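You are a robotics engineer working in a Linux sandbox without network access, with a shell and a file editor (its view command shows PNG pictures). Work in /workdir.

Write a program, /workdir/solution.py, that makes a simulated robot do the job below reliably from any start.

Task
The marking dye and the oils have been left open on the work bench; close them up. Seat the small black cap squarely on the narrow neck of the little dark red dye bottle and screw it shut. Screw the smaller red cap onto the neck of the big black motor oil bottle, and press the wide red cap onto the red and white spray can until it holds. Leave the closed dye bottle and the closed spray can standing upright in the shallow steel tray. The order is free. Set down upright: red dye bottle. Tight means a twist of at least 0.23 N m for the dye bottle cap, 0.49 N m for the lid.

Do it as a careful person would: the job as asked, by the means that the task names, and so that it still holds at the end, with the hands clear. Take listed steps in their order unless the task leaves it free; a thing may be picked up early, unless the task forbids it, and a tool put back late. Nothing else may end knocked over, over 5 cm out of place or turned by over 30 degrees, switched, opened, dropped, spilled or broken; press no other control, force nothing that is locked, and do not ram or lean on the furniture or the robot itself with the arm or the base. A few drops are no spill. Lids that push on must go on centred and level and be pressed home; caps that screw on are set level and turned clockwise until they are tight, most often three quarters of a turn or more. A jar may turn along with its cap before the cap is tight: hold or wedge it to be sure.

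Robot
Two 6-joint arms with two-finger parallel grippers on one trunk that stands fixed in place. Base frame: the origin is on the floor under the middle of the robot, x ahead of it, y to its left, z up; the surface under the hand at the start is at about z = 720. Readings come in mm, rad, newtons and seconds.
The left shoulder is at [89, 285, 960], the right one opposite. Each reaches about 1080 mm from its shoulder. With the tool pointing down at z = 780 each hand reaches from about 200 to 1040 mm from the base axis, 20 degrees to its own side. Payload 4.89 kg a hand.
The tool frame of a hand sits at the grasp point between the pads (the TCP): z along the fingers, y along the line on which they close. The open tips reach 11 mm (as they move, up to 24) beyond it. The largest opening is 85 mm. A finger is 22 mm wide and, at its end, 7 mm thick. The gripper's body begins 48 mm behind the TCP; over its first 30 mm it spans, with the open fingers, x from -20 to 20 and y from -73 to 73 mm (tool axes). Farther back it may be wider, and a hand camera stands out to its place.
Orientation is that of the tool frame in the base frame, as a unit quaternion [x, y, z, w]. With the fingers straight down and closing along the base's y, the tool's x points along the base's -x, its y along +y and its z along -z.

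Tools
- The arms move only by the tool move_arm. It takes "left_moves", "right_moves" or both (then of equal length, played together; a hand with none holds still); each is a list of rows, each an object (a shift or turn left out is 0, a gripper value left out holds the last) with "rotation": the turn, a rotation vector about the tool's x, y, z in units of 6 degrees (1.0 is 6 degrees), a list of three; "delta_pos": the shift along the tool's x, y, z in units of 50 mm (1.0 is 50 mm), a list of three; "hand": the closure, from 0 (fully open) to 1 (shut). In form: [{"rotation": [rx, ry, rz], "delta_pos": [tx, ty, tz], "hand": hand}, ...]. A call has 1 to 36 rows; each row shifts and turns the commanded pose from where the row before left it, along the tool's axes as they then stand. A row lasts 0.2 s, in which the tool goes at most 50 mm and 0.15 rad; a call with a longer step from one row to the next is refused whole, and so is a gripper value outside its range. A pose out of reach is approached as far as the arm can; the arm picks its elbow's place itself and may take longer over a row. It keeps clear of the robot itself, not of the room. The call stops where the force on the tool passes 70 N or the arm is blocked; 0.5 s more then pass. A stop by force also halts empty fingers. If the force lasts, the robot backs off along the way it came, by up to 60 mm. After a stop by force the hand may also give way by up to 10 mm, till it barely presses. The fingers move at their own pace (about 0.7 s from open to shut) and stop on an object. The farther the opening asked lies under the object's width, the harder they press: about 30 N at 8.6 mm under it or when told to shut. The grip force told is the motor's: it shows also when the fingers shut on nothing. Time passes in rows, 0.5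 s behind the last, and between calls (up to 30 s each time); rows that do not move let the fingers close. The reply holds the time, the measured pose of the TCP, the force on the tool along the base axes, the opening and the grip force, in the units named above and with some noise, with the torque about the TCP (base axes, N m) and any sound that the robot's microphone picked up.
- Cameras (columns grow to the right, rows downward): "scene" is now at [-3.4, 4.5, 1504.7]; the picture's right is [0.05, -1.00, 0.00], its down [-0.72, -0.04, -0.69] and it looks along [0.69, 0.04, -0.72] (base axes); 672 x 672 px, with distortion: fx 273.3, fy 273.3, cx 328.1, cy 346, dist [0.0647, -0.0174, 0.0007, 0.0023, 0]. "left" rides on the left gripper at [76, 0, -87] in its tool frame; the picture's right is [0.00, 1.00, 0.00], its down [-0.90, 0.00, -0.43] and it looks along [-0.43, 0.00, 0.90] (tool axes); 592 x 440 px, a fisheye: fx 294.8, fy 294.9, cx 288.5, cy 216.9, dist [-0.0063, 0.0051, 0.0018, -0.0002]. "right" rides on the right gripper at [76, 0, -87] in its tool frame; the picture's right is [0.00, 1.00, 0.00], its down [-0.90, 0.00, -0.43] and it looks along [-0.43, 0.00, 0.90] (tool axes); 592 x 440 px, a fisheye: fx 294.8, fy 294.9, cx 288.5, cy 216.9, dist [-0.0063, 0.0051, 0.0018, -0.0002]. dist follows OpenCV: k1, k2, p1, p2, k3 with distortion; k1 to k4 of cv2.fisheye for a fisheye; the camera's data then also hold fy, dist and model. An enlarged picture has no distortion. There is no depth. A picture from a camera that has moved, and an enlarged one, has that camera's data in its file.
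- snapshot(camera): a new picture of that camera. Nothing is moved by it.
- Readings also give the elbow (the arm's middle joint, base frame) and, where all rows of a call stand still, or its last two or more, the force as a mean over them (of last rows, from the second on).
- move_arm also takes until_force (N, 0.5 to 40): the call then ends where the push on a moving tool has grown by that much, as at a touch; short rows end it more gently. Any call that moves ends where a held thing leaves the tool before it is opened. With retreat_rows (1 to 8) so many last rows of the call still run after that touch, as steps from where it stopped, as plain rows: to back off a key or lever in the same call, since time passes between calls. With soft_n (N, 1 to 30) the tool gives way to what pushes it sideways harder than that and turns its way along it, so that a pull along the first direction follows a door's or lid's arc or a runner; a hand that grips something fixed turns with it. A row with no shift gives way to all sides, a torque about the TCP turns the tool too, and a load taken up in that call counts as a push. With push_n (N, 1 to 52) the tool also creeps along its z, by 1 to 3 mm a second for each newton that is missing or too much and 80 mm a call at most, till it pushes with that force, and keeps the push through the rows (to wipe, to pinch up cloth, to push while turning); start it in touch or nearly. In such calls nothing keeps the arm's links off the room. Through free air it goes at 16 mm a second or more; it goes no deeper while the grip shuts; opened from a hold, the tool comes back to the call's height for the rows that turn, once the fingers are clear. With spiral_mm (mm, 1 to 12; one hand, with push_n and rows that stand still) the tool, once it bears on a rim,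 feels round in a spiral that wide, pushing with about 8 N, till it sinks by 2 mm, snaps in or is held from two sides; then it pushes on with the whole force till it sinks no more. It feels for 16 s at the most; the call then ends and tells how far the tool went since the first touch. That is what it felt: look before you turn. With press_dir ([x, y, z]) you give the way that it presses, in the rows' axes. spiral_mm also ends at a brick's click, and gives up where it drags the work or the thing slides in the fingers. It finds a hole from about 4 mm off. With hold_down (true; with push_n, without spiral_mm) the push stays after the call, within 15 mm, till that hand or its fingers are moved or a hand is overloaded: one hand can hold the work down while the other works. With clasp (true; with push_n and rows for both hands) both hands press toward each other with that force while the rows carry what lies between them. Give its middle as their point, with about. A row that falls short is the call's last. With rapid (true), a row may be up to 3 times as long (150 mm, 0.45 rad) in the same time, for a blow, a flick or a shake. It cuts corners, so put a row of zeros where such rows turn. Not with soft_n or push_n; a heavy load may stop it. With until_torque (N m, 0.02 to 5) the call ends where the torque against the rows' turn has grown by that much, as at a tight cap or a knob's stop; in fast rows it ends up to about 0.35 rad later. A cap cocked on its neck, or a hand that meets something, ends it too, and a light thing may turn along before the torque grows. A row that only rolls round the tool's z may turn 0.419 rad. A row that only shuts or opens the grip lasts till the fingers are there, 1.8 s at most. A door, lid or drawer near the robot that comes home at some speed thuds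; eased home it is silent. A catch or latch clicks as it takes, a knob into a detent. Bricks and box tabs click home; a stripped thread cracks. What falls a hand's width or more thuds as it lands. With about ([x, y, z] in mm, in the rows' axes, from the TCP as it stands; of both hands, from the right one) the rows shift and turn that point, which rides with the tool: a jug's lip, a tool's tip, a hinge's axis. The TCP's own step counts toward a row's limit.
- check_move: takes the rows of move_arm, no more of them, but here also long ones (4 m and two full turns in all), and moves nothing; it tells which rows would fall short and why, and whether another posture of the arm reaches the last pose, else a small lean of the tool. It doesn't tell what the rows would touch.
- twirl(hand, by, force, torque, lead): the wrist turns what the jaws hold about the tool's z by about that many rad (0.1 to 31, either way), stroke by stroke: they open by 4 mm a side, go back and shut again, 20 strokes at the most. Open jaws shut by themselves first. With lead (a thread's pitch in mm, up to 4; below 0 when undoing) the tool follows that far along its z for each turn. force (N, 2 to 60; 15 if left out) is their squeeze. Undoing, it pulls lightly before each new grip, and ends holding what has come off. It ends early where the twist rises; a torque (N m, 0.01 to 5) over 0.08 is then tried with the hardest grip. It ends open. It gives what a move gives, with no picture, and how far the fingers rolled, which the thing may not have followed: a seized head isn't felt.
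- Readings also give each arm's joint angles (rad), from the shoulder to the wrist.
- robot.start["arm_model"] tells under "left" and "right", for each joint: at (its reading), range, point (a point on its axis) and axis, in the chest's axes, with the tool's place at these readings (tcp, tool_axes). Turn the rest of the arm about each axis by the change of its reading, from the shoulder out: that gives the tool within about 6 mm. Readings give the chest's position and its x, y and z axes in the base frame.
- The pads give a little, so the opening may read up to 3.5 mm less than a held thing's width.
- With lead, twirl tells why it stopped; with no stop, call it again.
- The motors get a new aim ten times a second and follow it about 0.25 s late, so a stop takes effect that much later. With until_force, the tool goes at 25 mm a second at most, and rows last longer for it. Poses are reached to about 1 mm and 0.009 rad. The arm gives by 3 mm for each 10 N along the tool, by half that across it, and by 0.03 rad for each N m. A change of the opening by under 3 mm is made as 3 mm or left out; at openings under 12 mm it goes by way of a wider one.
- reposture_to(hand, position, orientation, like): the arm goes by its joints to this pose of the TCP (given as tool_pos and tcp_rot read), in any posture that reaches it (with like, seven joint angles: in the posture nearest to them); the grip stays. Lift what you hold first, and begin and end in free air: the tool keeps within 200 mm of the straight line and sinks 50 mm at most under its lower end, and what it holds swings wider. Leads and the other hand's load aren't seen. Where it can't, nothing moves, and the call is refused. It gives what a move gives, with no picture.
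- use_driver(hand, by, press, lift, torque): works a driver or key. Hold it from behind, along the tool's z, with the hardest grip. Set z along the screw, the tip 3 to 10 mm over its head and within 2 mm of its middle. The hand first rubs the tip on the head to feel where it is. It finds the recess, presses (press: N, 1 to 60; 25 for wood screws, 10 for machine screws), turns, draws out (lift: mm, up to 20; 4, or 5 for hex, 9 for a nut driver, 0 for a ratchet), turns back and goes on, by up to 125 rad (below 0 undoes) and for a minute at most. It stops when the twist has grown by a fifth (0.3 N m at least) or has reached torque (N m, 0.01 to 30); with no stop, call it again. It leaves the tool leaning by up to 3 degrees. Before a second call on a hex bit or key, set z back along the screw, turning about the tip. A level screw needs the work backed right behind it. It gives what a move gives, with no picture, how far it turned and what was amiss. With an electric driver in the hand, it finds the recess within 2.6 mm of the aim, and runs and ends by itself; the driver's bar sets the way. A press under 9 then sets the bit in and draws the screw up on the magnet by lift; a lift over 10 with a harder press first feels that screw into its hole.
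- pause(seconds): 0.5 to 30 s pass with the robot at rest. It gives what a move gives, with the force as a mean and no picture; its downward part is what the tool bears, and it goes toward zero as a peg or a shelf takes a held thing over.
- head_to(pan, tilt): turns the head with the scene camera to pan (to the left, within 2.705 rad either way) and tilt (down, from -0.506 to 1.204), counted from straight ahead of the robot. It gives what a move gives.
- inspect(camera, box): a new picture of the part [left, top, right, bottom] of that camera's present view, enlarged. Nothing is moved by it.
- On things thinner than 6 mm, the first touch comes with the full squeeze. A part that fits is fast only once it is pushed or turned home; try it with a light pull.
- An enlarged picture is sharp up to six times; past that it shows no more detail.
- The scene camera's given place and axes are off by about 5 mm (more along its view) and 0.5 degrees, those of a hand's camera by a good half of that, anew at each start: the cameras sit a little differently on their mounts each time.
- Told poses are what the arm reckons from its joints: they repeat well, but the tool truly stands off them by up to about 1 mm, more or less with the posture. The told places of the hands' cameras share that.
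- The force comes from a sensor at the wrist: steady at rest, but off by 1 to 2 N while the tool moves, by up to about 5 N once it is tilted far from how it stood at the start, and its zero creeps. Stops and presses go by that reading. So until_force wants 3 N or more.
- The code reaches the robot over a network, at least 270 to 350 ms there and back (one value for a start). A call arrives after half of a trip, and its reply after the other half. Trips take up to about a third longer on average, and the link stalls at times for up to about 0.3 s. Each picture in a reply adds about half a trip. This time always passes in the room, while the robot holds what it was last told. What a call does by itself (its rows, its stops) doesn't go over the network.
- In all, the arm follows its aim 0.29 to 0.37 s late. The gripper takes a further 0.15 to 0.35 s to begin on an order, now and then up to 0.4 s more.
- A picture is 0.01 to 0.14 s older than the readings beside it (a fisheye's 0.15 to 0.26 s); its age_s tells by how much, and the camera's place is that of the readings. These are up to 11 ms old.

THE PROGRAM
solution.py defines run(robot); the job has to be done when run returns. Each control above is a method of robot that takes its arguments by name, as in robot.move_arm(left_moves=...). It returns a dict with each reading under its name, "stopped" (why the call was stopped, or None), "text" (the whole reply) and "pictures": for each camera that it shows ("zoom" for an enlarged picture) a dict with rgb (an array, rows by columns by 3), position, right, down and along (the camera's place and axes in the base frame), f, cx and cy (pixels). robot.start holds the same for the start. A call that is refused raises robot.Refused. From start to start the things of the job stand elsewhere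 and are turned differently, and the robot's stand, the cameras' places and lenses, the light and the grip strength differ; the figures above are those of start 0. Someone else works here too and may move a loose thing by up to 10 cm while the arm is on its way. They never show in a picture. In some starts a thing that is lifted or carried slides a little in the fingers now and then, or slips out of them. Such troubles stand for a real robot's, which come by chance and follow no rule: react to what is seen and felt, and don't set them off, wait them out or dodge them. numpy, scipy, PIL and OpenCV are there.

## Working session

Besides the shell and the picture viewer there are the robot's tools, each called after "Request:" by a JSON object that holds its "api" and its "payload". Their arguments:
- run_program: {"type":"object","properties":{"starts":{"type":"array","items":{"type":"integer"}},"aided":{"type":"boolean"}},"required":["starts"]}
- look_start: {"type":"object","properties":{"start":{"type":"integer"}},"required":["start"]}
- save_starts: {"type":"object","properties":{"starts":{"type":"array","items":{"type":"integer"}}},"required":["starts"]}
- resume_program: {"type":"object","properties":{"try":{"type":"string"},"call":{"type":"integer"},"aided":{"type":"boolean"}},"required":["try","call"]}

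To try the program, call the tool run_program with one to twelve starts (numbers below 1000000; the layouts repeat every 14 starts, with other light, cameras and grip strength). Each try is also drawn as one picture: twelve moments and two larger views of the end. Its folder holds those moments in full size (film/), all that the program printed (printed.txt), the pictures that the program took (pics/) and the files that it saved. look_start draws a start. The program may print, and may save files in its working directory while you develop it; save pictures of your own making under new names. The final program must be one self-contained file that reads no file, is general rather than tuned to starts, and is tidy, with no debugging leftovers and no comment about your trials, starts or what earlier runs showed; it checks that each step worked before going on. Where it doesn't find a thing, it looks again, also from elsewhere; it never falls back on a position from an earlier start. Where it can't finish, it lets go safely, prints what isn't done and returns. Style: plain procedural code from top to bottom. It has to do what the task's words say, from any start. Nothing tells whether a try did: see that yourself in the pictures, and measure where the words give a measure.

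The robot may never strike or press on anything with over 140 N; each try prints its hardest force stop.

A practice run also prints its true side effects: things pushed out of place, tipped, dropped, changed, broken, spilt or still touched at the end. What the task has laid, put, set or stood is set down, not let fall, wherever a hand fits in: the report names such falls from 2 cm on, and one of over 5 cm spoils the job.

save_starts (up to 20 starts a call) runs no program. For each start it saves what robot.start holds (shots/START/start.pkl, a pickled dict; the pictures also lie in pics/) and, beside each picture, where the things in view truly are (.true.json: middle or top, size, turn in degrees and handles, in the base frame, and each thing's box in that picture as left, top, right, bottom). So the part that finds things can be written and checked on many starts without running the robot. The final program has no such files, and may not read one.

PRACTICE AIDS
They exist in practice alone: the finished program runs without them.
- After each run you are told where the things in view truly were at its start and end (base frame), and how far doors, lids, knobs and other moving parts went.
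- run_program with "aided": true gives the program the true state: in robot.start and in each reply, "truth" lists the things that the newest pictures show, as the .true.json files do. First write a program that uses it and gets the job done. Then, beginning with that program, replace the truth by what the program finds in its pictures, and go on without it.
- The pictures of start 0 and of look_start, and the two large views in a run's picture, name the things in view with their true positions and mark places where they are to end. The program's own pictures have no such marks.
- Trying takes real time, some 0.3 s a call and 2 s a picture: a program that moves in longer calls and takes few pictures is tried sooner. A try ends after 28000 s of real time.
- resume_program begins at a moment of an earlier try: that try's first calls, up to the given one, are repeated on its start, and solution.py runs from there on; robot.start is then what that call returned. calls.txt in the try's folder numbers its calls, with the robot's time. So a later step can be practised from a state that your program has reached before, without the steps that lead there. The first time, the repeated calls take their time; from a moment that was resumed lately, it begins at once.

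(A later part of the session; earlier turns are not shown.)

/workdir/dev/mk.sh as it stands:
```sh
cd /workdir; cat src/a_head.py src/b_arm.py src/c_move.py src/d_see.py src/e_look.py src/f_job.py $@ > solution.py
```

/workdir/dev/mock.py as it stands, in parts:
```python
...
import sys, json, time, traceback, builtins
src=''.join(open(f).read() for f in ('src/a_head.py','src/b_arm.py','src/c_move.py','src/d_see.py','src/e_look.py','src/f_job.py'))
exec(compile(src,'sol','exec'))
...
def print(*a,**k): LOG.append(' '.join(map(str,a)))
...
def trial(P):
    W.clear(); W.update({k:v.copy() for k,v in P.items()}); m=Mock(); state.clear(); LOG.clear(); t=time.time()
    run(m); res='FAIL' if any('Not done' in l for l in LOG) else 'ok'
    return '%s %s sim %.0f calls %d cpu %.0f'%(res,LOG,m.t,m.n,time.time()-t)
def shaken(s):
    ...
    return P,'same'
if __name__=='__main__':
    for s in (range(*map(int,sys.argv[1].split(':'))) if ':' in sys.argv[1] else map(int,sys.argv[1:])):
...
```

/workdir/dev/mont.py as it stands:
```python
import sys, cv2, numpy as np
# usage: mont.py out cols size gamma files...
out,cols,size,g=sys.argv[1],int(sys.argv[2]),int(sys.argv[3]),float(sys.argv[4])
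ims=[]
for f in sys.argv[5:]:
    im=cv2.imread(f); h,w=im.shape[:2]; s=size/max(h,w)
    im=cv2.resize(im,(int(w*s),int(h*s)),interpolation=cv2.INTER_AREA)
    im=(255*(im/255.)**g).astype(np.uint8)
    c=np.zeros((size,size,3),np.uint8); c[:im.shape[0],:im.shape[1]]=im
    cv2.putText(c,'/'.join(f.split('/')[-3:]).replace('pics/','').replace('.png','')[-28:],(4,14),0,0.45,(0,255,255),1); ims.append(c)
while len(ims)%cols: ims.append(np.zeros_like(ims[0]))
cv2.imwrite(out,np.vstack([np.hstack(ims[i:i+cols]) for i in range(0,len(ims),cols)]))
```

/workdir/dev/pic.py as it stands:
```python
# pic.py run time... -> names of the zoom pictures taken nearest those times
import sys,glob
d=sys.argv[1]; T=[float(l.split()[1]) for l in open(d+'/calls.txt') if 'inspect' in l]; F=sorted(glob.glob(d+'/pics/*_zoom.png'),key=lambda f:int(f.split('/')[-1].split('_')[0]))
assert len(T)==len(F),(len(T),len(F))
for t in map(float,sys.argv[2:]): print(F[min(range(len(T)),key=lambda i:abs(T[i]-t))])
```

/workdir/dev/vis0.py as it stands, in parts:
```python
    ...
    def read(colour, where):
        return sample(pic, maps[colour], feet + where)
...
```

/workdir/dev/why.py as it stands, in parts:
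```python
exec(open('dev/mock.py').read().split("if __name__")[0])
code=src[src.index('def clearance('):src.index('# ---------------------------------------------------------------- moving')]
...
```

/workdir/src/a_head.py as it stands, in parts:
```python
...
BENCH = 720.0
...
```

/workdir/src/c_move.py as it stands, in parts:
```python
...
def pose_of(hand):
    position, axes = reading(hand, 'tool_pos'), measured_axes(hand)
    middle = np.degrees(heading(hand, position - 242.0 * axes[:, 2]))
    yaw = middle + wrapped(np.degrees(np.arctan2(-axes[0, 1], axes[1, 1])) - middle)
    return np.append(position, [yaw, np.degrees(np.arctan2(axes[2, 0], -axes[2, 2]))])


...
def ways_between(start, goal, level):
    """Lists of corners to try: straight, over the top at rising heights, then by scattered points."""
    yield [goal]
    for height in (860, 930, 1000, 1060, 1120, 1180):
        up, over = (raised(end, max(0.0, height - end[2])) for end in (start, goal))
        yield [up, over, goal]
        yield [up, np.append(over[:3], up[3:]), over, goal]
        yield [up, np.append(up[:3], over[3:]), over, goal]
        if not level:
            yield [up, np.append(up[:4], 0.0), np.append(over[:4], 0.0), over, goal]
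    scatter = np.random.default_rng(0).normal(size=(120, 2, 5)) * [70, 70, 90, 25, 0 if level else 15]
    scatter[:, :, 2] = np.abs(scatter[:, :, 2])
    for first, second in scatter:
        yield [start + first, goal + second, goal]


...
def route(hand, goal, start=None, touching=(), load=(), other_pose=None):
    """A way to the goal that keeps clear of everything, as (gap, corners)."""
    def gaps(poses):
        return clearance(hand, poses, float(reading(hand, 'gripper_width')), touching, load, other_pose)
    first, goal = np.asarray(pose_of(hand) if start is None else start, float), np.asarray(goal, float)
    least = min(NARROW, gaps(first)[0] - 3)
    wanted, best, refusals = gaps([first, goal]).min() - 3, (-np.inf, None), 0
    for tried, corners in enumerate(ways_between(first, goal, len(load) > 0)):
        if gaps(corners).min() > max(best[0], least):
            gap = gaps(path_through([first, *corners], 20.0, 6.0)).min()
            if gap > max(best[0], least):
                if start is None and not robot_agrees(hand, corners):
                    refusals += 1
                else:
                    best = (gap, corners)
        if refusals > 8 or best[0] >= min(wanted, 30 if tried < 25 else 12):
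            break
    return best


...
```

Request:
{"api": "run_program", "payload": {"starts": [56,57,60,67,68,69], "aided": true}}

```text
start 56: the program ran to its end; ended at 1359 s after 751 calls; force stops 0; side effects: none; picture: runs/033_start56/film.png
truly, at the start (base frame, mm): marking dye bottle middle [514.0, 305.0, 789.0], turned 32.0 degrees; steel parts tray middle [956.0, 210.0, 731.0], turned -88.0 degrees; motor oil bottle middle [594.0, -20.0, 831.0], turned -174.0 degrees; penetrating oil can middle [402.0, -253.0, 801.0], turned 98.0 degrees; bench scale tare button middle [665.0, 185.0, 739.0], slid to -0.0 (shut 0.0, open 2.0); dye bottle cap middle [471.0, 150.0, 727.0], turned -90.0 degrees; bench scale middle [751.0, 240.0, 729.0], turned -90.0 degrees; lid middle [451.0, -90.0, 743.0], turned -90.0 degrees; lid middle [441.0, 50.0, 731.0], turned -90.0 degrees; wire brush middle [776.0, 65.0, 740.0], turned 0.0 degrees; steel tee bracket middle [715.0, -280.0, 757.0], turned -86.0 degrees
truly, at the end (base frame, mm): marking dye bottle middle [956.0, 152.0, 793.0], turned 25.0 degrees; steel parts tray middle [956.0, 210.0, 731.0], turned -88.0 degrees; motor oil bottle middle [596.0, -21.0, 831.0], turned -174.0 degrees; penetrating oil can middle [948.0, 266.0, 805.0], turned -173.0 degrees; lid middle [596.0, -21.0, 936.0], turned 2.0 degrees
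truly, parts that move: bench scale tare button slides from 0 (shut) to 2 (open) mm: -0 at the start, -0 to -0 on the way, -0 at the end
screw_tight: the dye is not standing where it should
stand_in_tray: something is in the way under the dye
screw_tight: the oil is not standing where it should

start 57: the program ran to its end; ended at 1217 s after 745 calls; force stops 0; side effects: none; picture: runs/033_start57/film.png
truly, at the start (base frame, mm): marking dye bottle middle [332.0, 238.0, 789.0], turned 5.0 degrees; steel parts tray middle [715.0, 205.0, 731.0], turned -88.0 degrees; motor oil bottle middle [341.0, 72.0, 831.0], turned 103.0 degrees; penetrating oil can middle [358.0, -118.0, 801.0], turned -31.0 degrees; worn dressing stone middle [765.0, 525.0, 1059.0], turned -65.0 degrees; worn dressing stone middle [780.0, 600.0, 1055.0], turned -100.0 degrees; worn dressing stone middle [865.0, 555.0, 1057.0], turned -55.0 degrees; grease tin lid middle [765.0, 612.0, 926.0], turned -90.0 degrees; long tee wrench middle [753.0, 454.0, 790.0], turned -104.0 degrees; grease tin middle [765.0, 612.0, 867.0], turned -90.0 degrees; pliers middle [552.0, -28.0, 728.0], turned 5.0 degrees; middle tee wrench middle [830.0, 444.0, 805.0], turned -52.0 degrees; steel pipe foot middle [640.0, -200.0, 759.0], turned -90.0 degrees; sanding drum middle [945.0, 522.0, 1051.0], turned -90.0 degrees; wire brush middle [535.0, 60.0, 740.0], turned 0.0 degrees; wad of cotton waste middle [935.0, 521.0, 951.0]
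truly, at the end (base frame, mm): marking dye bottle middle [715.0, 266.0, 793.0], turned 85.0 degrees; steel parts tray middle [715.0, 205.0, 731.0], turned -88.0 degrees; motor oil bottle middle [342.0, 72.0, 831.0], turned 103.0 degrees; penetrating oil can middle [715.0, 150.0, 805.0], turned -24.0 degrees; worn dressing stone middle [765.0, 525.0, 1059.0], turned -65.0 degrees; steel tee bracket middle [515.0, -330.0, 757.0], turned -86.0 degrees; worn dressing stone middle [780.0, 600.0, 1055.0], turned -100.0 degrees; earth magnet middle [648.0, -476.0, 755.0], turned -115.0 degrees; steel base plate middle [645.0, -335.0, 736.0], turned -93.0 degrees
truly, parts that move: bench scale tare button slides from 0 (shut) to 2 (open) mm: -0 at the start, -0 to -0 on the way, -0 at the end
stand_in_tray: the can is not standing where it should
stand_in_tray: the can has slid down in the fingers
screw_tight: the dye is not standing where it should
stand_in_tray: the dye has slid down in the fingers
screw_tight: the oil is not standing where it should

start 60: the program ran to its end; ended at 1374 s after 822 calls; force stops 0; side effects: none; picture: runs/033_start60/film.png
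truly, at the start (base frame, mm): marking dye bottle middle [380.0, 252.0, 789.0], turned 131.0 degrees; steel parts tray middle [863.0, 234.0, 731.0], turned 1.0 degrees; motor oil bottle middle [377.0, -145.0, 831.0], turned 96.0 degrees; penetrating oil can middle [410.0, -267.0, 801.0], turned 86.0 degrees; bench scale middle [574.0, 190.0, 729.0], turned -90.0 degrees; bench scale tare button middle [488.0, 135.0, 739.0], slid to -0.0 (shut 0.0, open 2.0); steel tee bracket middle [615.0, -330.0, 757.0], turned -86.0 degrees; wire brush middle [599.0, 15.0, 740.0], turned 0.0 degrees; steel base plate middle [745.0, -335.0, 736.0], turned -93.0 degrees; worn dressing stone middle [865.0, 525.0, 1059.0], turned -65.0 degrees; earth magnet middle [748.0, -476.0, 755.0], turned -115.0 degrees; steel pipe foot middle [740.0, -200.0, 759.0], turned -90.0 degrees
truly, at the end (base frame, mm): marking dye bottle middle [807.0, 239.0, 793.0], turned 130.0 degrees; steel parts tray middle [863.0, 234.0, 731.0], turned 1.0 degrees; motor oil bottle middle [375.0, -145.0, 831.0], turned 95.0 degrees; penetrating oil can middle [923.0, 240.0, 805.0], turned 36.0 degrees; lid middle [375.0, -145.0, 936.0], turned 8.0 degrees; steel tee bracket middle [615.0, -330.0, 757.0], turned -86.0 degrees
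truly, parts that move: bench scale tare button slides from 0 (shut) to 2 (open) mm: -0 at the start, -0 to -0 on the way, -0 at the end; feed slide switch turns from 0 (shut) to 90 (open) degrees: 0 at the start, 0 to 0 on the way, 0 at the end
put_cap_on: the can is not where it was
put_cap_on: the dye cap is not where it was
stand_in_tray: the can is not standing where it should
screw_tight: the dye is not standing where it should
stand_in_tray: something is in the way under the dye
screw_tight: the oil is not standing where it should

start 67: the program ran to its end; ended at 1279 s after 745 calls; force stops 0; side effects: none; picture: runs/033_start67/film.png
truly, at the start (base frame, mm): marking dye bottle middle [464.0, 227.0, 789.0], turned -85.0 degrees; steel parts tray middle [968.0, 115.0, 731.0], turned 165.0 degrees; motor oil bottle middle [449.0, -20.0, 831.0], turned -80.0 degrees; penetrating oil can middle [388.0, -198.0, 801.0], turned -114.0 degrees; bench scale tare button middle [571.0, 185.0, 739.0], slid to -0.0 (shut 0.0, open 2.0); bench scale middle [657.0, 240.0, 729.0], turned -90.0 degrees; wire brush middle [682.0, 65.0, 740.0], turned 0.0 degrees; dye bottle cap middle [377.0, 150.0, 727.0], turned -90.0 degrees
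truly, at the end (base frame, mm): marking dye bottle middle [909.0, 134.0, 793.0], turned -86.0 degrees; steel parts tray middle [968.0, 115.0, 731.0], turned 165.0 degrees; motor oil bottle middle [449.0, -20.0, 831.0], turned -80.0 degrees; penetrating oil can middle [1022.0, 102.0, 805.0], turned -72.0 degrees; lid middle [449.0, -20.0, 936.0], turned 8.0 degrees
truly, parts that move: bench scale tare button slides from 0 (shut) to 2 (open) mm: -0 at the start, -0 to -0 on the way, -0 at the end; feed slide switch turns from 0 (shut) to 90 (open) degrees: 0 at the start, 0 to 0 on the way, 0 at the end
put_cap_on: the can is not where it was
stand_in_tray: the can is not standing where it should
screw_tight: the dye is not standing where it should
stand_in_tray: something is in the way under the dye
screw_tight: the oil is not standing where it should

start 68: the program ran to its end; ended at 1417 s after 821 calls; force stops 0; side effects: none; picture: runs/033_start68/film.png
truly, at the start (base frame, mm): marking dye bottle middle [318.0, 268.0, 789.0], turned 28.0 degrees; steel parts tray middle [898.0, 152.0, 731.0], turned 101.0 degrees; motor oil bottle middle [424.0, 53.0, 831.0], turned 144.0 degrees; penetrating oil can middle [413.0, -102.0, 801.0], turned -155.0 degrees; worn dressing stone middle [865.0, 575.0, 1059.0], turned -65.0 degrees; worn dressing stone middle [880.0, 650.0, 1055.0], turned -100.0 degrees; grease tin lid middle [865.0, 662.0, 926.0], turned -90.0 degrees; worn dressing stone middle [965.0, 605.0, 1057.0], turned -55.0 degrees; long tee wrench middle [853.0, 504.0, 790.0], turned -104.0 degrees; grease tin middle [865.0, 662.0, 867.0], turned -90.0 degrees; middle tee wrench middle [930.0, 494.0, 805.0], turned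 -52.0 degrees; bench scale middle [610.0, 286.0, 729.0], turned -90.0 degrees; sanding drum middle [1045.0, 572.0, 1051.0], turned -90.0 degrees; steel tee bracket middle [615.0, -280.0, 757.0], turned -86.0 degrees; steel pipe foot middle [740.0, -150.0, 759.0], turned -90.0 degrees; wad of cotton waste middle [1035.0, 571.0, 951.0]
truly, at the end (base frame, mm): marking dye bottle middle [883.0, 209.0, 793.0], turned -25.0 degrees; steel parts tray middle [898.0, 152.0, 731.0], turned 101.0 degrees; motor oil bottle middle [423.0, 54.0, 831.0], turned 144.0 degrees; penetrating oil can middle [908.0, 103.0, 805.0], turned -178.0 degrees; steel tee bracket middle [615.0, -280.0, 757.0], turned -86.0 degrees
truly, parts that move: bench scale tare button slides from 0 (shut) to 2 (open) mm: -0 at the start, -0 to -0 on the way, -0 at the end; feed slide switch turns from 0 (shut) to 90 (open) degrees: 0 at the start, 0 to 0 on the way, 0 at the end
put_cap_on: the can cap is not where it was
put_cap_on: the can is not where it was
stand_in_tray: the can is not standing where it should
screw_tight: the dye is not standing where it should
stand_in_tray: something is in the way under the dye
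stand_in_tray: the left hand was stopped: stopped in row 5 (left hand): the held thing left the tool; the commanded pose is now the measured one
screw_tight: the oil is not standing where it should

start 69: the program ran to its end; ended at 2100 s after 1222 calls; force stops 0; side effects: oil bottle tipped; spilled 527 ml or g; oil bottle was pushed out of place; something was spilt; picture: runs/033_start69/film.png
truly, at the start (base frame, mm): marking dye bottle middle [263.0, 187.0, 789.0], turned -9.0 degrees; steel parts tray middle [900.0, 184.0, 731.0], turned -86.0 degrees; motor oil bottle middle [409.0, 84.0, 831.0], turned 102.0 degrees; penetrating oil can middle [466.0, -104.0, 801.0], turned -46.0 degrees; worn dressing stone middle [865.0, 525.0, 1059.0], turned -65.0 degrees; worn dressing stone middle [880.0, 600.0, 1055.0], turned -100.0 degrees; bench scale middle [610.0, 238.0, 729.0], turned -90.0 degrees; grease tin lid middle [865.0, 612.0, 926.0], turned -90.0 degrees; bench scale tare button middle [524.0, 183.0, 739.0], slid to -0.0 (shut 0.0, open 2.0); pliers middle [652.0, -25.0, 728.0], turned 5.0 degrees; steel pipe foot middle [740.0, -200.0, 759.0], turned -90.0 degrees; steel tee bracket middle [615.0, -330.0, 757.0], turned -86.0 degrees; long tee wrench middle [853.0, 454.0, 790.0], turned -104.0 degrees; lid middle [310.0, -92.0, 743.0], turned -90.0 degrees; grease tin middle [865.0, 612.0, 867.0], turned -90.0 degrees; worn dressing stone middle [965.0, 555.0, 1057.0], turned -55.0 degrees
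truly, at the end (base frame, mm): marking dye bottle middle [899.0, 243.0, 793.0], turned -90.0 degrees; steel parts tray middle [900.0, 184.0, 731.0], turned -86.0 degrees; motor oil bottle middle [421.0, 75.0, 749.0], turned 78.0 degrees; penetrating oil can middle [900.0, 128.0, 805.0], turned -26.0 degrees; steel tee bracket middle [615.0, -330.0, 757.0], turned -86.0 degrees
truly, parts that move: bench scale tare button slides from 0 (shut) to 2 (open) mm: -0 at the start, -0 to -0 on the way, -0 at the end
put_cap_on: the oil is not where it was
put_cap_on: the oil is not where it was
put_cap_on: the oil is not where it was
put_cap_on: the oil is not where it was
put_cap_on: the oil is not where it was
put_cap_on: the oil is not where it was
put_cap_on: the dye cap is not where it was
measure: the dye cap is not where it was
stand_in_tray: the can is not standing where it should
screw_tight: the dye is not standing where it should
stand_in_tray: something is in the way under the dye
Not done: set the cap on the oil bottle
Not done: screw the oil bottle shut
```

```bash
cd /workdir; python dev/sum.py runs/033_* | grep -v -E "SLID .* cap|  == " | cut -c1-200
```

```text
033_start56 t 1359 err1.0 tw 0.39 0.82 pulls c-0 (2.9) o11 o-6 d6 d-1 (2.3) low l:dye cap 0.02; c:closed dye 0.50; s:closed dye 0.64; t:tray* 0.56
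      149 FAULT pick can cap can cap [-17.9 -36.4]
      191 FAULT seat can can [-52.8  20.7]
      310 FAULT seat oil oil [ 34.6 -60. ]
      390 FAULT pick dye cap dye cap [-43.8 -33.5]
      431 FAULT seat dye dye [-35.1 -11.6]
      554 FAULT after measure can can [17.9  1.9]
      569 SLID can [ 2.9 -0.9 -5. ] tilt 0 l [ 413.8 -248.6  832.5  -39.8  -60.3] F[ 1.2 -3.6  2.9] w65.7 g37
      674 FAULT after measure dye dye [-36.9   0. ]
      684 PRINT screw_tight: the dye is not standing where it should
      684 == screw_tight dye False closed dye 0.04, closed dye 0.04, closed dye 0.06, closed dye 0.10
      933 FAULT tray [901. 152. 724.]
     1026 PRINT stand_in_tray: something is in the way under the dye
     1026 == stand_in_tray dye False 
     1153 SLID dye [3.5 0.2 2.3] tilt 2 l [951.6 151.1 922.9  10.  -45.1] F[ 0.  -0.7 -1.2] w54.1 g34
     1194 FAULT after measure oil oil [-17.8 -36. ]
     1207 PRINT screw_tight: the oil is not standing where it should
     1207 == screw_tight oil False closed oil 0.07, closed oil 0.07, closed oil 0.07, closed oil 0.07
033_start57 t 1217 err1.3 tw 0.40 0.74 pulls c-1 (3.2) o15 o0 d6 d-1 (2.5) low l:can 0.05; c:closed dye 0.44; s:closed oil 0.63; t:tray* 0.58
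      139 FAULT pick can cap can cap [33.7 44.2]
      176 FAULT seat can can [41.2 51.2]
      293 FAULT seat oil oil [ 56.5 -38.6]
      361 FAULT pick dye cap dye cap [-26.3 -42.5]
      404 FAULT seat dye dye [61.9 18.6]
      506 FAULT after measure can can [ -3.9 -32. ]
      519 PRINT stand_in_tray: the can is not standing where it should
      519 == stand_in_tray can False closed can 0.21, closed can 0.24, closed can 0.22, closed can 0.12
      608 SLID can [42.7 -0.4 30.2] tilt 4 l [ 355.7 -125.9  891.    79.6  -60. ] F[-2.8 -0.9 -2. ] w66.0 g39
      610 PRINT stand_in_tray: the can has slid down in the fingers
      610 == stand_in_tray can False 
      756 FAULT after measure dye dye [ -1.7 -24. ]
      764 PRINT screw_tight: the dye is not standing where it should
      764 == screw_tight dye False closed dye 0.17, closed dye 0.18, closed dye 0.10, closed dye 0.11
      923 FAULT tray [656.  261.9 724. ]
      957 SLID dye [11.5 -0.1 11.2] tilt 0 l [ 327.   240.   813.8 -100.1  -45. ] F[ 0.5 -0.2 -1.7] w54.1 g39
      958 PRINT stand_in_tray: the dye has slid down in the fingers
      958 == stand_in_tray dye False 
     1048 SLID dye [2.7 0.7 1.9] tilt 2 l [708.8 266.8 921.9 -19.6 -44.9] F[ 0.1  0.9 -3.8] w54.1 g39
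     1088 FAULT after measure oil oil [ 27.4 -10.2]
     1100 PRINT screw_tight: the oil is not standing where it should
     1100 == screw_tight oil False closed oil 0.04, closed oil 0.04, closed oil 0.04, closed oil 0.04
033_start60 t 1374 err1.2 tw 0.38 0.77 pulls c-0 (3.5) o15 o-0 d7 d-0 (2.5) low l:dye cap 0.01; c:closed dye 0.57; s:closed oil 0.67; t:tray* 0.66
      119 FAULT pick can cap can cap [-55.  -48.7]
      163 FAULT seat can can [-39.1 -49.5]
      171 PRINT put_cap_on: the can is not where it was
      171 == put_cap_on can False can 0.06, can* 0.26
      352 FAULT seat oil oil [-65.7   6.6]
      419 FAULT pick dye cap dye cap [69.1 -9. ]
      429 PRINT put_cap_on: the dye cap is not where it was
      429 == put_cap_on dye False dye cap 0.02, dye cap* 0.16
      480 FAULT seat dye dye [35.4 42.3]
      590 FAULT after measure can can [33.1 -1. ]
      597 PRINT stand_in_tray: the can is not standing where it should
      597 == stand_in_tray can False closed can 0.14, closed can 0.17, closed can 0.16, closed can 0.13
      856 FAULT after measure dye dye [-24.5  20.5]
      866 PRINT screw_tight: the dye is not standing where it should
      866 == screw_tight dye False closed dye 0.15, closed dye 0.04, closed dye 0.13, closed dye 0.16
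      994 FAULT tray [807. 178. 724.]
     1082 PRINT stand_in_tray: something is in the way under the dye
     1082 == stand_in_tray dye False 
     1229 FAULT after measure oil oil [-13.5 -37.6]
     1240 PRINT screw_tight: the oil is not standing where it should
     1240 == screw_tight oil False closed oil 0.07, closed oil 0.07, closed oil 0.07, closed oil 0.07
033_start67 t 1279 err1.5 tw 0.34 0.76 pulls c-0 (3.4) o16 o-0 d7 d-0 (2.8) low l:can 0.02; c:closed dye 0.62; s:oil 0.61; t:tray* 0.53
      123 FAULT pick can cap can cap [-29.8  38.6]
      166 FAULT seat can can [-89.8   1.1]
      170 PRINT put_cap_on: the can is not where it was
      170 == put_cap_on can False can 0.14, can* 0.22
      361 FAULT seat oil oil [-40.9  -2. ]
      427 FAULT pick dye cap dye cap [-52.5  45.2]
      469 FAULT seat dye dye [-3.1 64.5]
      573 FAULT after measure can can [37.1 18.1]
      588 PRINT stand_in_tray: the can is not standing where it should
      588 == stand_in_tray can False closed can 0.07, closed can 0.08, closed can 0.06, closed can 0.09
      747 FAULT after measure dye dye [-8.  23.1]
      757 PRINT screw_tight: the dye is not standing where it should
      757 == screw_tight dye False closed dye 0.08, closed dye 0.09, closed dye 0.08, closed dye 0.08
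      898 FAULT tray [895.  76. 724.]
      984 PRINT stand_in_tray: something is in the way under the dye
      984 == stand_in_tray dye False 
     1129 FAULT after measure oil oil [-5.  32.4]
     1142 PRINT screw_tight: the oil is not standing where it should
     1142 == screw_tight oil False closed oil 0.04, closed oil 0.03, closed oil 0.04, closed oil 0.04
033_start68 t 1417 err0.9 tw 0.38 0.79 pulls c-0 (3.0) o16 o0 d7 d-0 (2.4) low l:can cap 0.01; c:closed can 0.52; s:closed oil 0.58; t:tray* 0.59
      140 FAULT pick can cap can cap [-90.6  38.1]
      148 PRINT put_cap_on: the can cap is not where it was
      148 == put_cap_on can False can cap 0.00, can cap* 0.14
      204 FAULT seat can can [ 12.6 -89. ]
      212 PRINT put_cap_on: the can is not where it was
      212 == put_cap_on can False can 0.01, can* 0.22
      400 FAULT seat oil oil [19.4 52.4]
      464 FAULT pick dye cap dye cap [ -8.6 -65.3]
      515 FAULT seat dye dye [ 36.4 -43.1]
      619 FAULT after measure can can [ -3.4 -36.9]
      632 PRINT stand_in_tray: the can is not standing where it should
      632 == stand_in_tray can False closed can 0.13, closed can 0.20, closed can 0.22, closed can 0.24
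      739 SLID can [2.8 0.1 0.9] tilt 0 l [ 407.6 -107.3  936.4   60.2  -59.6] F[-1.2 -3.6 -4.4] w65.5 g29
      753 SLID can [ 7.2 -0.1  0.8] tilt 1 l [904.2 101.  954.   30.2 -59.8] F[-2.   0.1 -5.5] w65.1 g27
      795 FAULT after measure dye dye [30.8  4. ]
      805 PRINT screw_tight: the dye is not standing where it should
      805 == screw_tight dye False closed dye 0.07, closed dye 0.06, closed dye 0.05, closed dye 0.05
      948 FAULT tray [830.  204.9 724. ]
     1035 PRINT stand_in_tray: something is in the way under the dye
     1035 == stand_in_tray dye False 
     1127 STOP stopped in row 5 (left hand): the held thing left the tool; the commanded pose is now the measured o
     1127 LEFT stopped in row 5 (left hand): the held thing left the tool; the commanded pose is now the measured o
     1127 SLID dye [46.4 12.4 81.2] tilt 0 l [313.6 263.9 889.1  50.2 -44.7] F[-1.3 -1.8 -2. ] w5.7 g2
     1127 PRINT stand_in_tray: the left hand was stopped: stopped in row 5 (left hand): the held thing left the tool; the commanded pose is now the measure
     1127 == stand_in_tray dye False 
     1129 grip dye False l [313.8 263.8 889.4  50.1 -44.7] F[-1.2 -1.8 -1.7] w0.0 g24
     1237 SLID dye [ 5.5 -0.   4.4] tilt 3 l [875.1 210.9 924.1 -10.1 -45. ] F[-1.7  3.8 -5.2] w54.0 g26
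     1279 FAULT after measure oil oil [-28.3  34.3]
     1292 PRINT screw_tight: the oil is not standing where it should
     1292 == screw_tight oil False closed oil 0.02, closed oil 0.01, closed oil 0.00, closed oil 0.00
033_start69 t 2100 err1.0 tw 0.36 pulls c-0 (3.5) d7 d-0 (2.2) low l:can cap 0.02; c:closed dye 0.55; s:oil 0.02; t:tray* 0.63
      134 FAULT pick can cap can cap [46.5 58.4]
      171 FAULT seat can can [-48.4   5.5]
      286 FAULT seat oil oil [58.6 76.3]
      294 PRINT put_cap_on: the oil is not where it was
      294 == put_cap_on oil False oil 0.09, oil* 0.30
      374 survey oil 0.03, oil* 0.30, closed can 0.75, dye 0.80, oil cap 0.66, dye cap 0.65, oil 0.02, oil* 0.16, tray 0.73, oil 0.09, oil* 0.23, oil 0.18,
      412 PRINT put_cap_on: the oil is not where it was
      412 == put_cap_on oil False oil 0.10, oil* 0.21
      497 survey oil 0.03, oil* 0.28, closed can 0.75, dye 0.80, oil cap 0.66, dye cap 0.66, oil 0.02, oil* 0.17, tray 0.74, oil 0.08, oil* 0.22, oil 0.15,
      536 PRINT put_cap_on: the oil is not where it was
      536 == put_cap_on oil False oil 0.09, oil* 0.20
      619 survey oil 0.03, oil* 0.23, closed can 0.75, dye 0.81, oil cap 0.65, dye cap 0.66, oil 0.03, oil* 0.18, tray 0.73, oil 0.07, oil* 0.23, oil 0.16,
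      657 PRINT put_cap_on: the oil is not where it was
      657 == put_cap_on oil False oil 0.08, oil* 0.19
      740 survey oil 0.03, oil* 0.24, closed can 0.75, dye 0.81, oil cap 0.64, dye cap 0.66, oil 0.02, oil* 0.18, tray 0.73, oil 0.06, oil* 0.23, oil 0.17,
      777 PRINT put_cap_on: the oil is not where it was
      777 == put_cap_on oil False oil 0.11, oil* 0.19
      858 survey oil 0.03, oil* 0.23, closed can 0.75, dye 0.80, oil cap 0.65, dye cap 0.66, oil 0.02, oil* 0.17, tray 0.74, oil 0.09, oil* 0.22, oil 0.14,
      896 PRINT put_cap_on: the oil is not where it was
      896 == put_cap_on oil False oil 0.10, oil* 0.19
      976 survey oil 0.03, oil* 0.22, closed can 0.75, dye 0.80, oil cap 0.65, dye cap 0.66, oil 0.03, oil* 0.17, tray 0.74, oil 0.08, oil* 0.22, oil 0.15,
      976 FAULT pick dye cap dye cap [28.3 34.6]
      985 PRINT put_cap_on: the dye cap is not where it was
      985 == put_cap_on dye False dye cap 0.20, dye cap* 0.42
     1067 PRINT measure: the dye cap is not where it was
     1067 == measure left dye cap False oil 0.03, oil* 0.21, closed can 0.75, dye 0.80, oil cap 0.65, dye cap 0.62, dye cap* 0.67, oil 0.03, oil* 0.17, tra
     1086 survey dye cap 0.13, dye cap* 0.17, dye cap 0.61
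     1129 FAULT seat dye dye [ 42.  -20.9]
     1259 survey oil 0.03, oil* 0.23, closed can 0.75, closed dye 0.64, oil cap 0.65, oil 0.03, oil* 0.19, tray 0.74, oil 0.06, oil* 0.23, oil 0.14, oil* 0
     1282 FAULT after measure can can [ -4.5 -42.7]
     1289 PRINT stand_in_tray: the can is not standing where it should
     1289 == stand_in_tray can False closed can 0.08, closed can 0.11, closed can 0.10, closed can 0.16
     1528 survey oil 0.03, oil* 0.21, closed dye 0.65, oil cap 0.64, oil 0.02, oil* 0.20, oil 0.05, oil* 0.23, oil 0.16, oil* 0.18, oil 0.05, oil* 0.17, oi
     1542 FAULT after measure dye dye [-34.3 -11.7]
     1551 PRINT screw_tight: the dye is not standing where it should
     1551 == screw_tight dye False closed dye 0.07, closed dye 0.08, closed dye 0.08, closed dye 0.10
     1802 survey oil 0.03, oil* 0.22, closed dye 0.67, oil cap 0.64, oil 0.03, oil* 0.18, oil 0.06, oil* 0.24, oil 0.16, oil* 0.20, oil 0.05, oil* 0.19, oi
     1808 FAULT tray [837.  242.9 724. ]
     1897 PRINT stand_in_tray: something is in the way under the dye
     1897 == stand_in_tray dye False 
     1980 survey oil 0.03, oil* 0.28, closed dye 0.65, oil cap 0.67, oil 0.02, oil* 0.19, oil 0.08, oil* 0.23, oil 0.15, oil* 0.18, oil 0.03, oil* 0.18, oi
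     2100 PRINT Not done: set the cap on the oil bottle
     2100 PRINT Not done: screw the oil bottle shut
```

```bash
cd /workdir; grep -E "^ ?(27|28|29)[0-9] " runs/033_start69/log.txt | cut -c1-170; ls runs/033_start69/film; python dev/mont.py dev/a.png 3 420 0.8 $(python dev/pic.py runs/033_start69 278 293 335)
```

```text
 273 confirm oil cap 0.70
 278 feel False l [299.7  47.2 745.7 -29.8   0.5] F[-0.5 -0.3  0.9] w60.5 g0 short 0.2
 282 grip oil cap True l [299.8  47.1 745.9 -29.8   0.4] F[-0.3 -0.3  1. ] w39.7 g44
 286 grip oil cap True l [299.5  47.6 815.3 -30.3  -0.4] F[ 0.  -0.3 -0.2] w39.7 g44
 286 FAULT seat oil oil [58.6 76.3]
 294 PRINT put_cap_on: the oil is not where it was
 294 == put_cap_on oil False oil 0.09, oil* 0.30
 296 grip oil cap True l [ 531.8  122.  1045.7  -29.8    0. ] F[ 0.1 -0.1  0.3] w39.7 g44
00_0s.png
01_50s.png
02_104s.png
03_198s.png
04_310s.png
05_482s.png
06_710s.png
07_879s.png
08_1086s.png
09_1417s.png
10_1745s.png
11_2100s.png
```

View /workdir/dev/a.png

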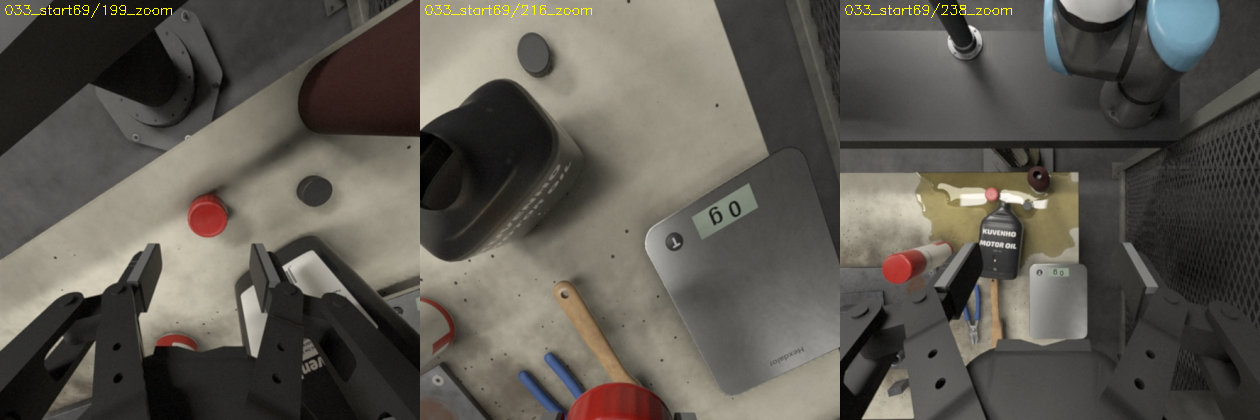

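```bash
cd /workdir; python - <<'EOF'
def sub(a, b):
    global s
    assert s.count(a) == 1, a
    s = s.replace(a, b)
s = open('src/c_move.py').read()
sub('''    """Lists of corners to try: straight, over the top at rising heights, then by scattered points."""
    yield [goal]
    for height in (860, 930, 1000, 1060, 1120, 1180):
''', '''    """Lists of corners to try: up, across and down at several heights, then by scattered points.

    The first height clears the tallest thing, so that it does no harm if someone has moved one.
    """
    if np.abs(goal - start)[[0, 1, 3, 4]].max() < 20:
        yield [goal]
    for height in (1030, 1080, 980, 1130, 1180, 920, BENCH):
''')
sub("30 if tried < 25 else 12", "30 if tried < 12 else 12")
open('src/c_move.py', 'w').write(s)
EOF
cat > /tmp/hm.py <<'EOF'
import sys; sys.argv=['x']+sys.argv[1:]
src=open('dev/mock.py').read().split("if __name__")[0]; exec(src)
g0=glide; LOW=[]
def glide(hand,*corners,**k):
    pts=[pose_of(hand),*corners]
    for a,b in zip(pts,pts[1:]):
        if np.linalg.norm(np.subtract(a[:2],b[:2]))>75 and min(a[2],b[2])<1000: LOW.append('%s%.0f-%.0f/%.0f'%(hand[0],a[2],b[2],np.linalg.norm(np.subtract(a[:2],b[:2]))))
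    return g0(hand,*corners,**k)
for s in range(*map(int,sys.argv[1].split(':'))):
    LOW.clear(); P,note=shaken(s); builtins.print(s,note,trial(P),LOW,flush=True)
EOF
cp /tmp/hm.py dev/lowlegs.py; (python dev/lowlegs.py 0:14:2 > /tmp/m0.txt 2>&1 & python dev/lowlegs.py 1:14:2 > /tmp/m1.txt 2>&1; wait); cat /tmp/m0.txt /tmp/m1.txt | tr -d "'" | cut -c1-300
```

```text
0  ok [r0, r0, l0, l-60/112, r-45/79, aside, dye r/100, l-45/79, oil l/280] sim 842 calls 278 cpu 14 [l1230-963/589, l963-1230/589, l953-1230/546, r980-980/265, l1288-907/247, l907-821/95, l1230-963/589, l963-962/623, l980-1230/529]
2  ok [r0, r0, l0, l62/103, dye l/100, l-45/79, oil r/280] sim 758 calls 246 cpu 7 [l980-980/152, l980-1230/370, l980-980/152, l980-980/76, r1150-920/620, l980-1230/360]
4  ok [r-7, l0, l0, r-60/112, aside, l-60/112, dye l/100, l-45/79, oil l/280] sim 840 calls 278 cpu 14 [l1230-963/482, l963-1230/482, l980-1230/483, r1150-920/585, l1230-963/482, l963-962/405, l980-980/100, l980-1230/483, r1150-980/165]
6  ok [r0, l-7, l0, l-60/112, dye l/100, l-45/79, oil r/280] sim 755 calls 244 cpu 9 [l980-980/152, l1230-980/473, l980-985/463, r1208-907/742, r907-821/95, l1230-980/473, l980-980/483, l980-1230/294]
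8  ok [r0, r0, l14, l-60/112, dye l/100, l-45/79, oil r/280] sim 762 calls 249 cpu 8 [l980-980/108, l1230-980/486, l980-1230/486, l920-963/89, l963-1230/484, r1208-907/605, r907-821/95, l1230-980/486, l980-980/435, l980-1230/451]
10  ok [r0, r-14, l-22, l-60/112, dye l/100, l-45/79, oil l/280] sim 763 calls 248 cpu 10 [l1230-963/491, l963-1230/491, l980-980/698, l980-1230/492, r1208-907/622, r907-821/95, l1230-963/491, l963-962/452, r1150-980/281, r980-1150/281]
12  ok [r0, l0, l-14, l-60/112, dye l/100, l-45/79, oil l/280] sim 776 calls 248 cpu 11 [l1230-980/562, l980-985/500, l980-980/533, l980-980/93, l980-1230/562, r1208-907/726, r907-821/95, l1230-980/562, l980-980/600, l980-980/99, l980-1230/562, r980-1150/375]
1  ok [r0, l7, l0, l-60/112, dye l/50, l-45/79, oil l/280] sim 795 calls 264 cpu 7 [l980-980/152, l980-980/77, l985-920/92, l980-980/522, r1150-920/610, r920-1150/610, r1150-980/374]
3  ok [r0, r-14, l0, l-60/112, dye l/100, l-45/79, oil l/280] sim 777 calls 251 cpu 8 [l952-1073/138, l1132-956/104, r1150-920/461, r1150-980/191, r980-1150/191]
5  ok [r0, l0, l0, l-60/112, dye l/50, l-45/79, oil l/280] sim 795 calls 265 cpu 7 [l1230-980/458, l980-1230/458, r1208-902/713, r902-816/95, r913-1182/628, l1230-980/458, l980-980/411, r1150-980/342]
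7  ok [r-14, r0, l0, l-60/112, dye l/100, l-45/79, oil l/280] sim 756 calls 248 cpu 8 [l980-980/152, l980-980/196, l980-980/171, l980-980/152, l1230-963/492, l963-1230/492, l980-1230/493, l980-980/152, r1150-920/588, l1230-963/492, l963-962/549, r1150-980/221, r980-1150/221]
9  ok [r-0, r0, l0, l-60/112, dye l/100, l-45/79, oil l/280] sim 761 calls 247 cpu 8 [l1230-963/503, l963-1230/503, l920-963/90, l963-1230/499, r1150-920/547, l1230-963/503, l963-962/385, l920-963/87, l963-1230/503, r1150-980/184]
11  ok [r-0, r-7, l0, l-60/112, dye l/100, l-45/79, oil l/280] sim 751 calls 244 cpu 7 [r1150-920/560, r1150-980/262]
13  ok [r0, l0, l-7, l-60/112, dye r/50, l-45/79, oil l/280] sim 780 calls 260 cpu 10 [l980-980/152, l980-980/122, l1230-963/541, l963-985/583, l985-980/141, l1230-920/230, l1230-963/541, l963-1084/138, l1138-962/104, l1047-963/103, r1150-980/370]
```

```bash
cd /workdir; awk 'length > 120 {print FILENAME": "FNR": "$0}' src/*.py
```

```text
src/b_arm.py: 131:     theirs, their_radii, _ = arm_balls(other, np.array([pose_of(other) if other_pose is None else other_pose]), reading(other, 'gripper_width'))
src/d_see.py: 29:     reddish, neutral = ramp(tint, 0.05, 0.12) * ramp((g - b) / (np.abs(r - g) + 0.02), 0.45, 0.25), ramp(np.abs(tint), 0.1, 0.05)
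src/d_see.py: 31:     picture.update({'reddish': reddish, 'red': red, 'maroon': reddish * ramp(tint, 0.38, 0.3), 'neutral': neutral, 'black': neutral * ramp(light, 0.8, 0.5),
src/d_see.py: 32:                     'steel': neutral * ramp(blue, 0.0, 0.025), 'bench': ramp(blue, 0.025, 0.01) * ramp(light, 0.3, 0.45)})
src/d_see.py: 34:     edges = np.dstack([(right ** 2 - down ** 2).mean(axis=2), (2 * right * down).mean(axis=2), (right ** 2 + down ** 2).mean(axis=2)])
src/d_see.py: 45:     rim = np.sign(np.cos(turn)) * (length - corner) + 1j * np.sign(np.sin(turn)) * (width - corner) + corner * np.exp(1j * turn)
src/d_see.py: 75:     parts = (edges[..., 0] * twice.real + edges[..., 1] * twice.imag + edges[..., 2]).reshape(len(feet), 8, -1).mean(axis=2)
src/d_see.py: 92:     return np.mean(edges, axis=0) * np.sqrt(np.mean(paints, axis=0) * (0.1 + 0.9 * np.min(paints, axis=0))) if paints else 0 * edges[0]
src/e_look.py: 135:         hidden = pixels_of(picture, outline(picture, [(0, radius), (height, radius)], places[name])[0] + foot_of(name, -BENCH))
src/f_job.py: 382:         gaps = [prism_distance(spot, place, BULK[other][0]) for other, place in state['places'].items() if other != name]
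src/f_job.py: 462:     steps = [('press the cap on the spray can', put_cap_on, 'can'), ('set the cap on the oil bottle', put_cap_on, 'oil'),
src/f_job.py: 463:              ('set the cap on the dye bottle', put_cap_on, 'dye'), ('stand the spray can in the tray', stand_in_tray, 'can'),
src/f_job.py: 464:              ('screw the dye bottle shut', screw_tight, 'dye'), ('stand the dye bottle in the tray', stand_in_tray, 'dye'),
```

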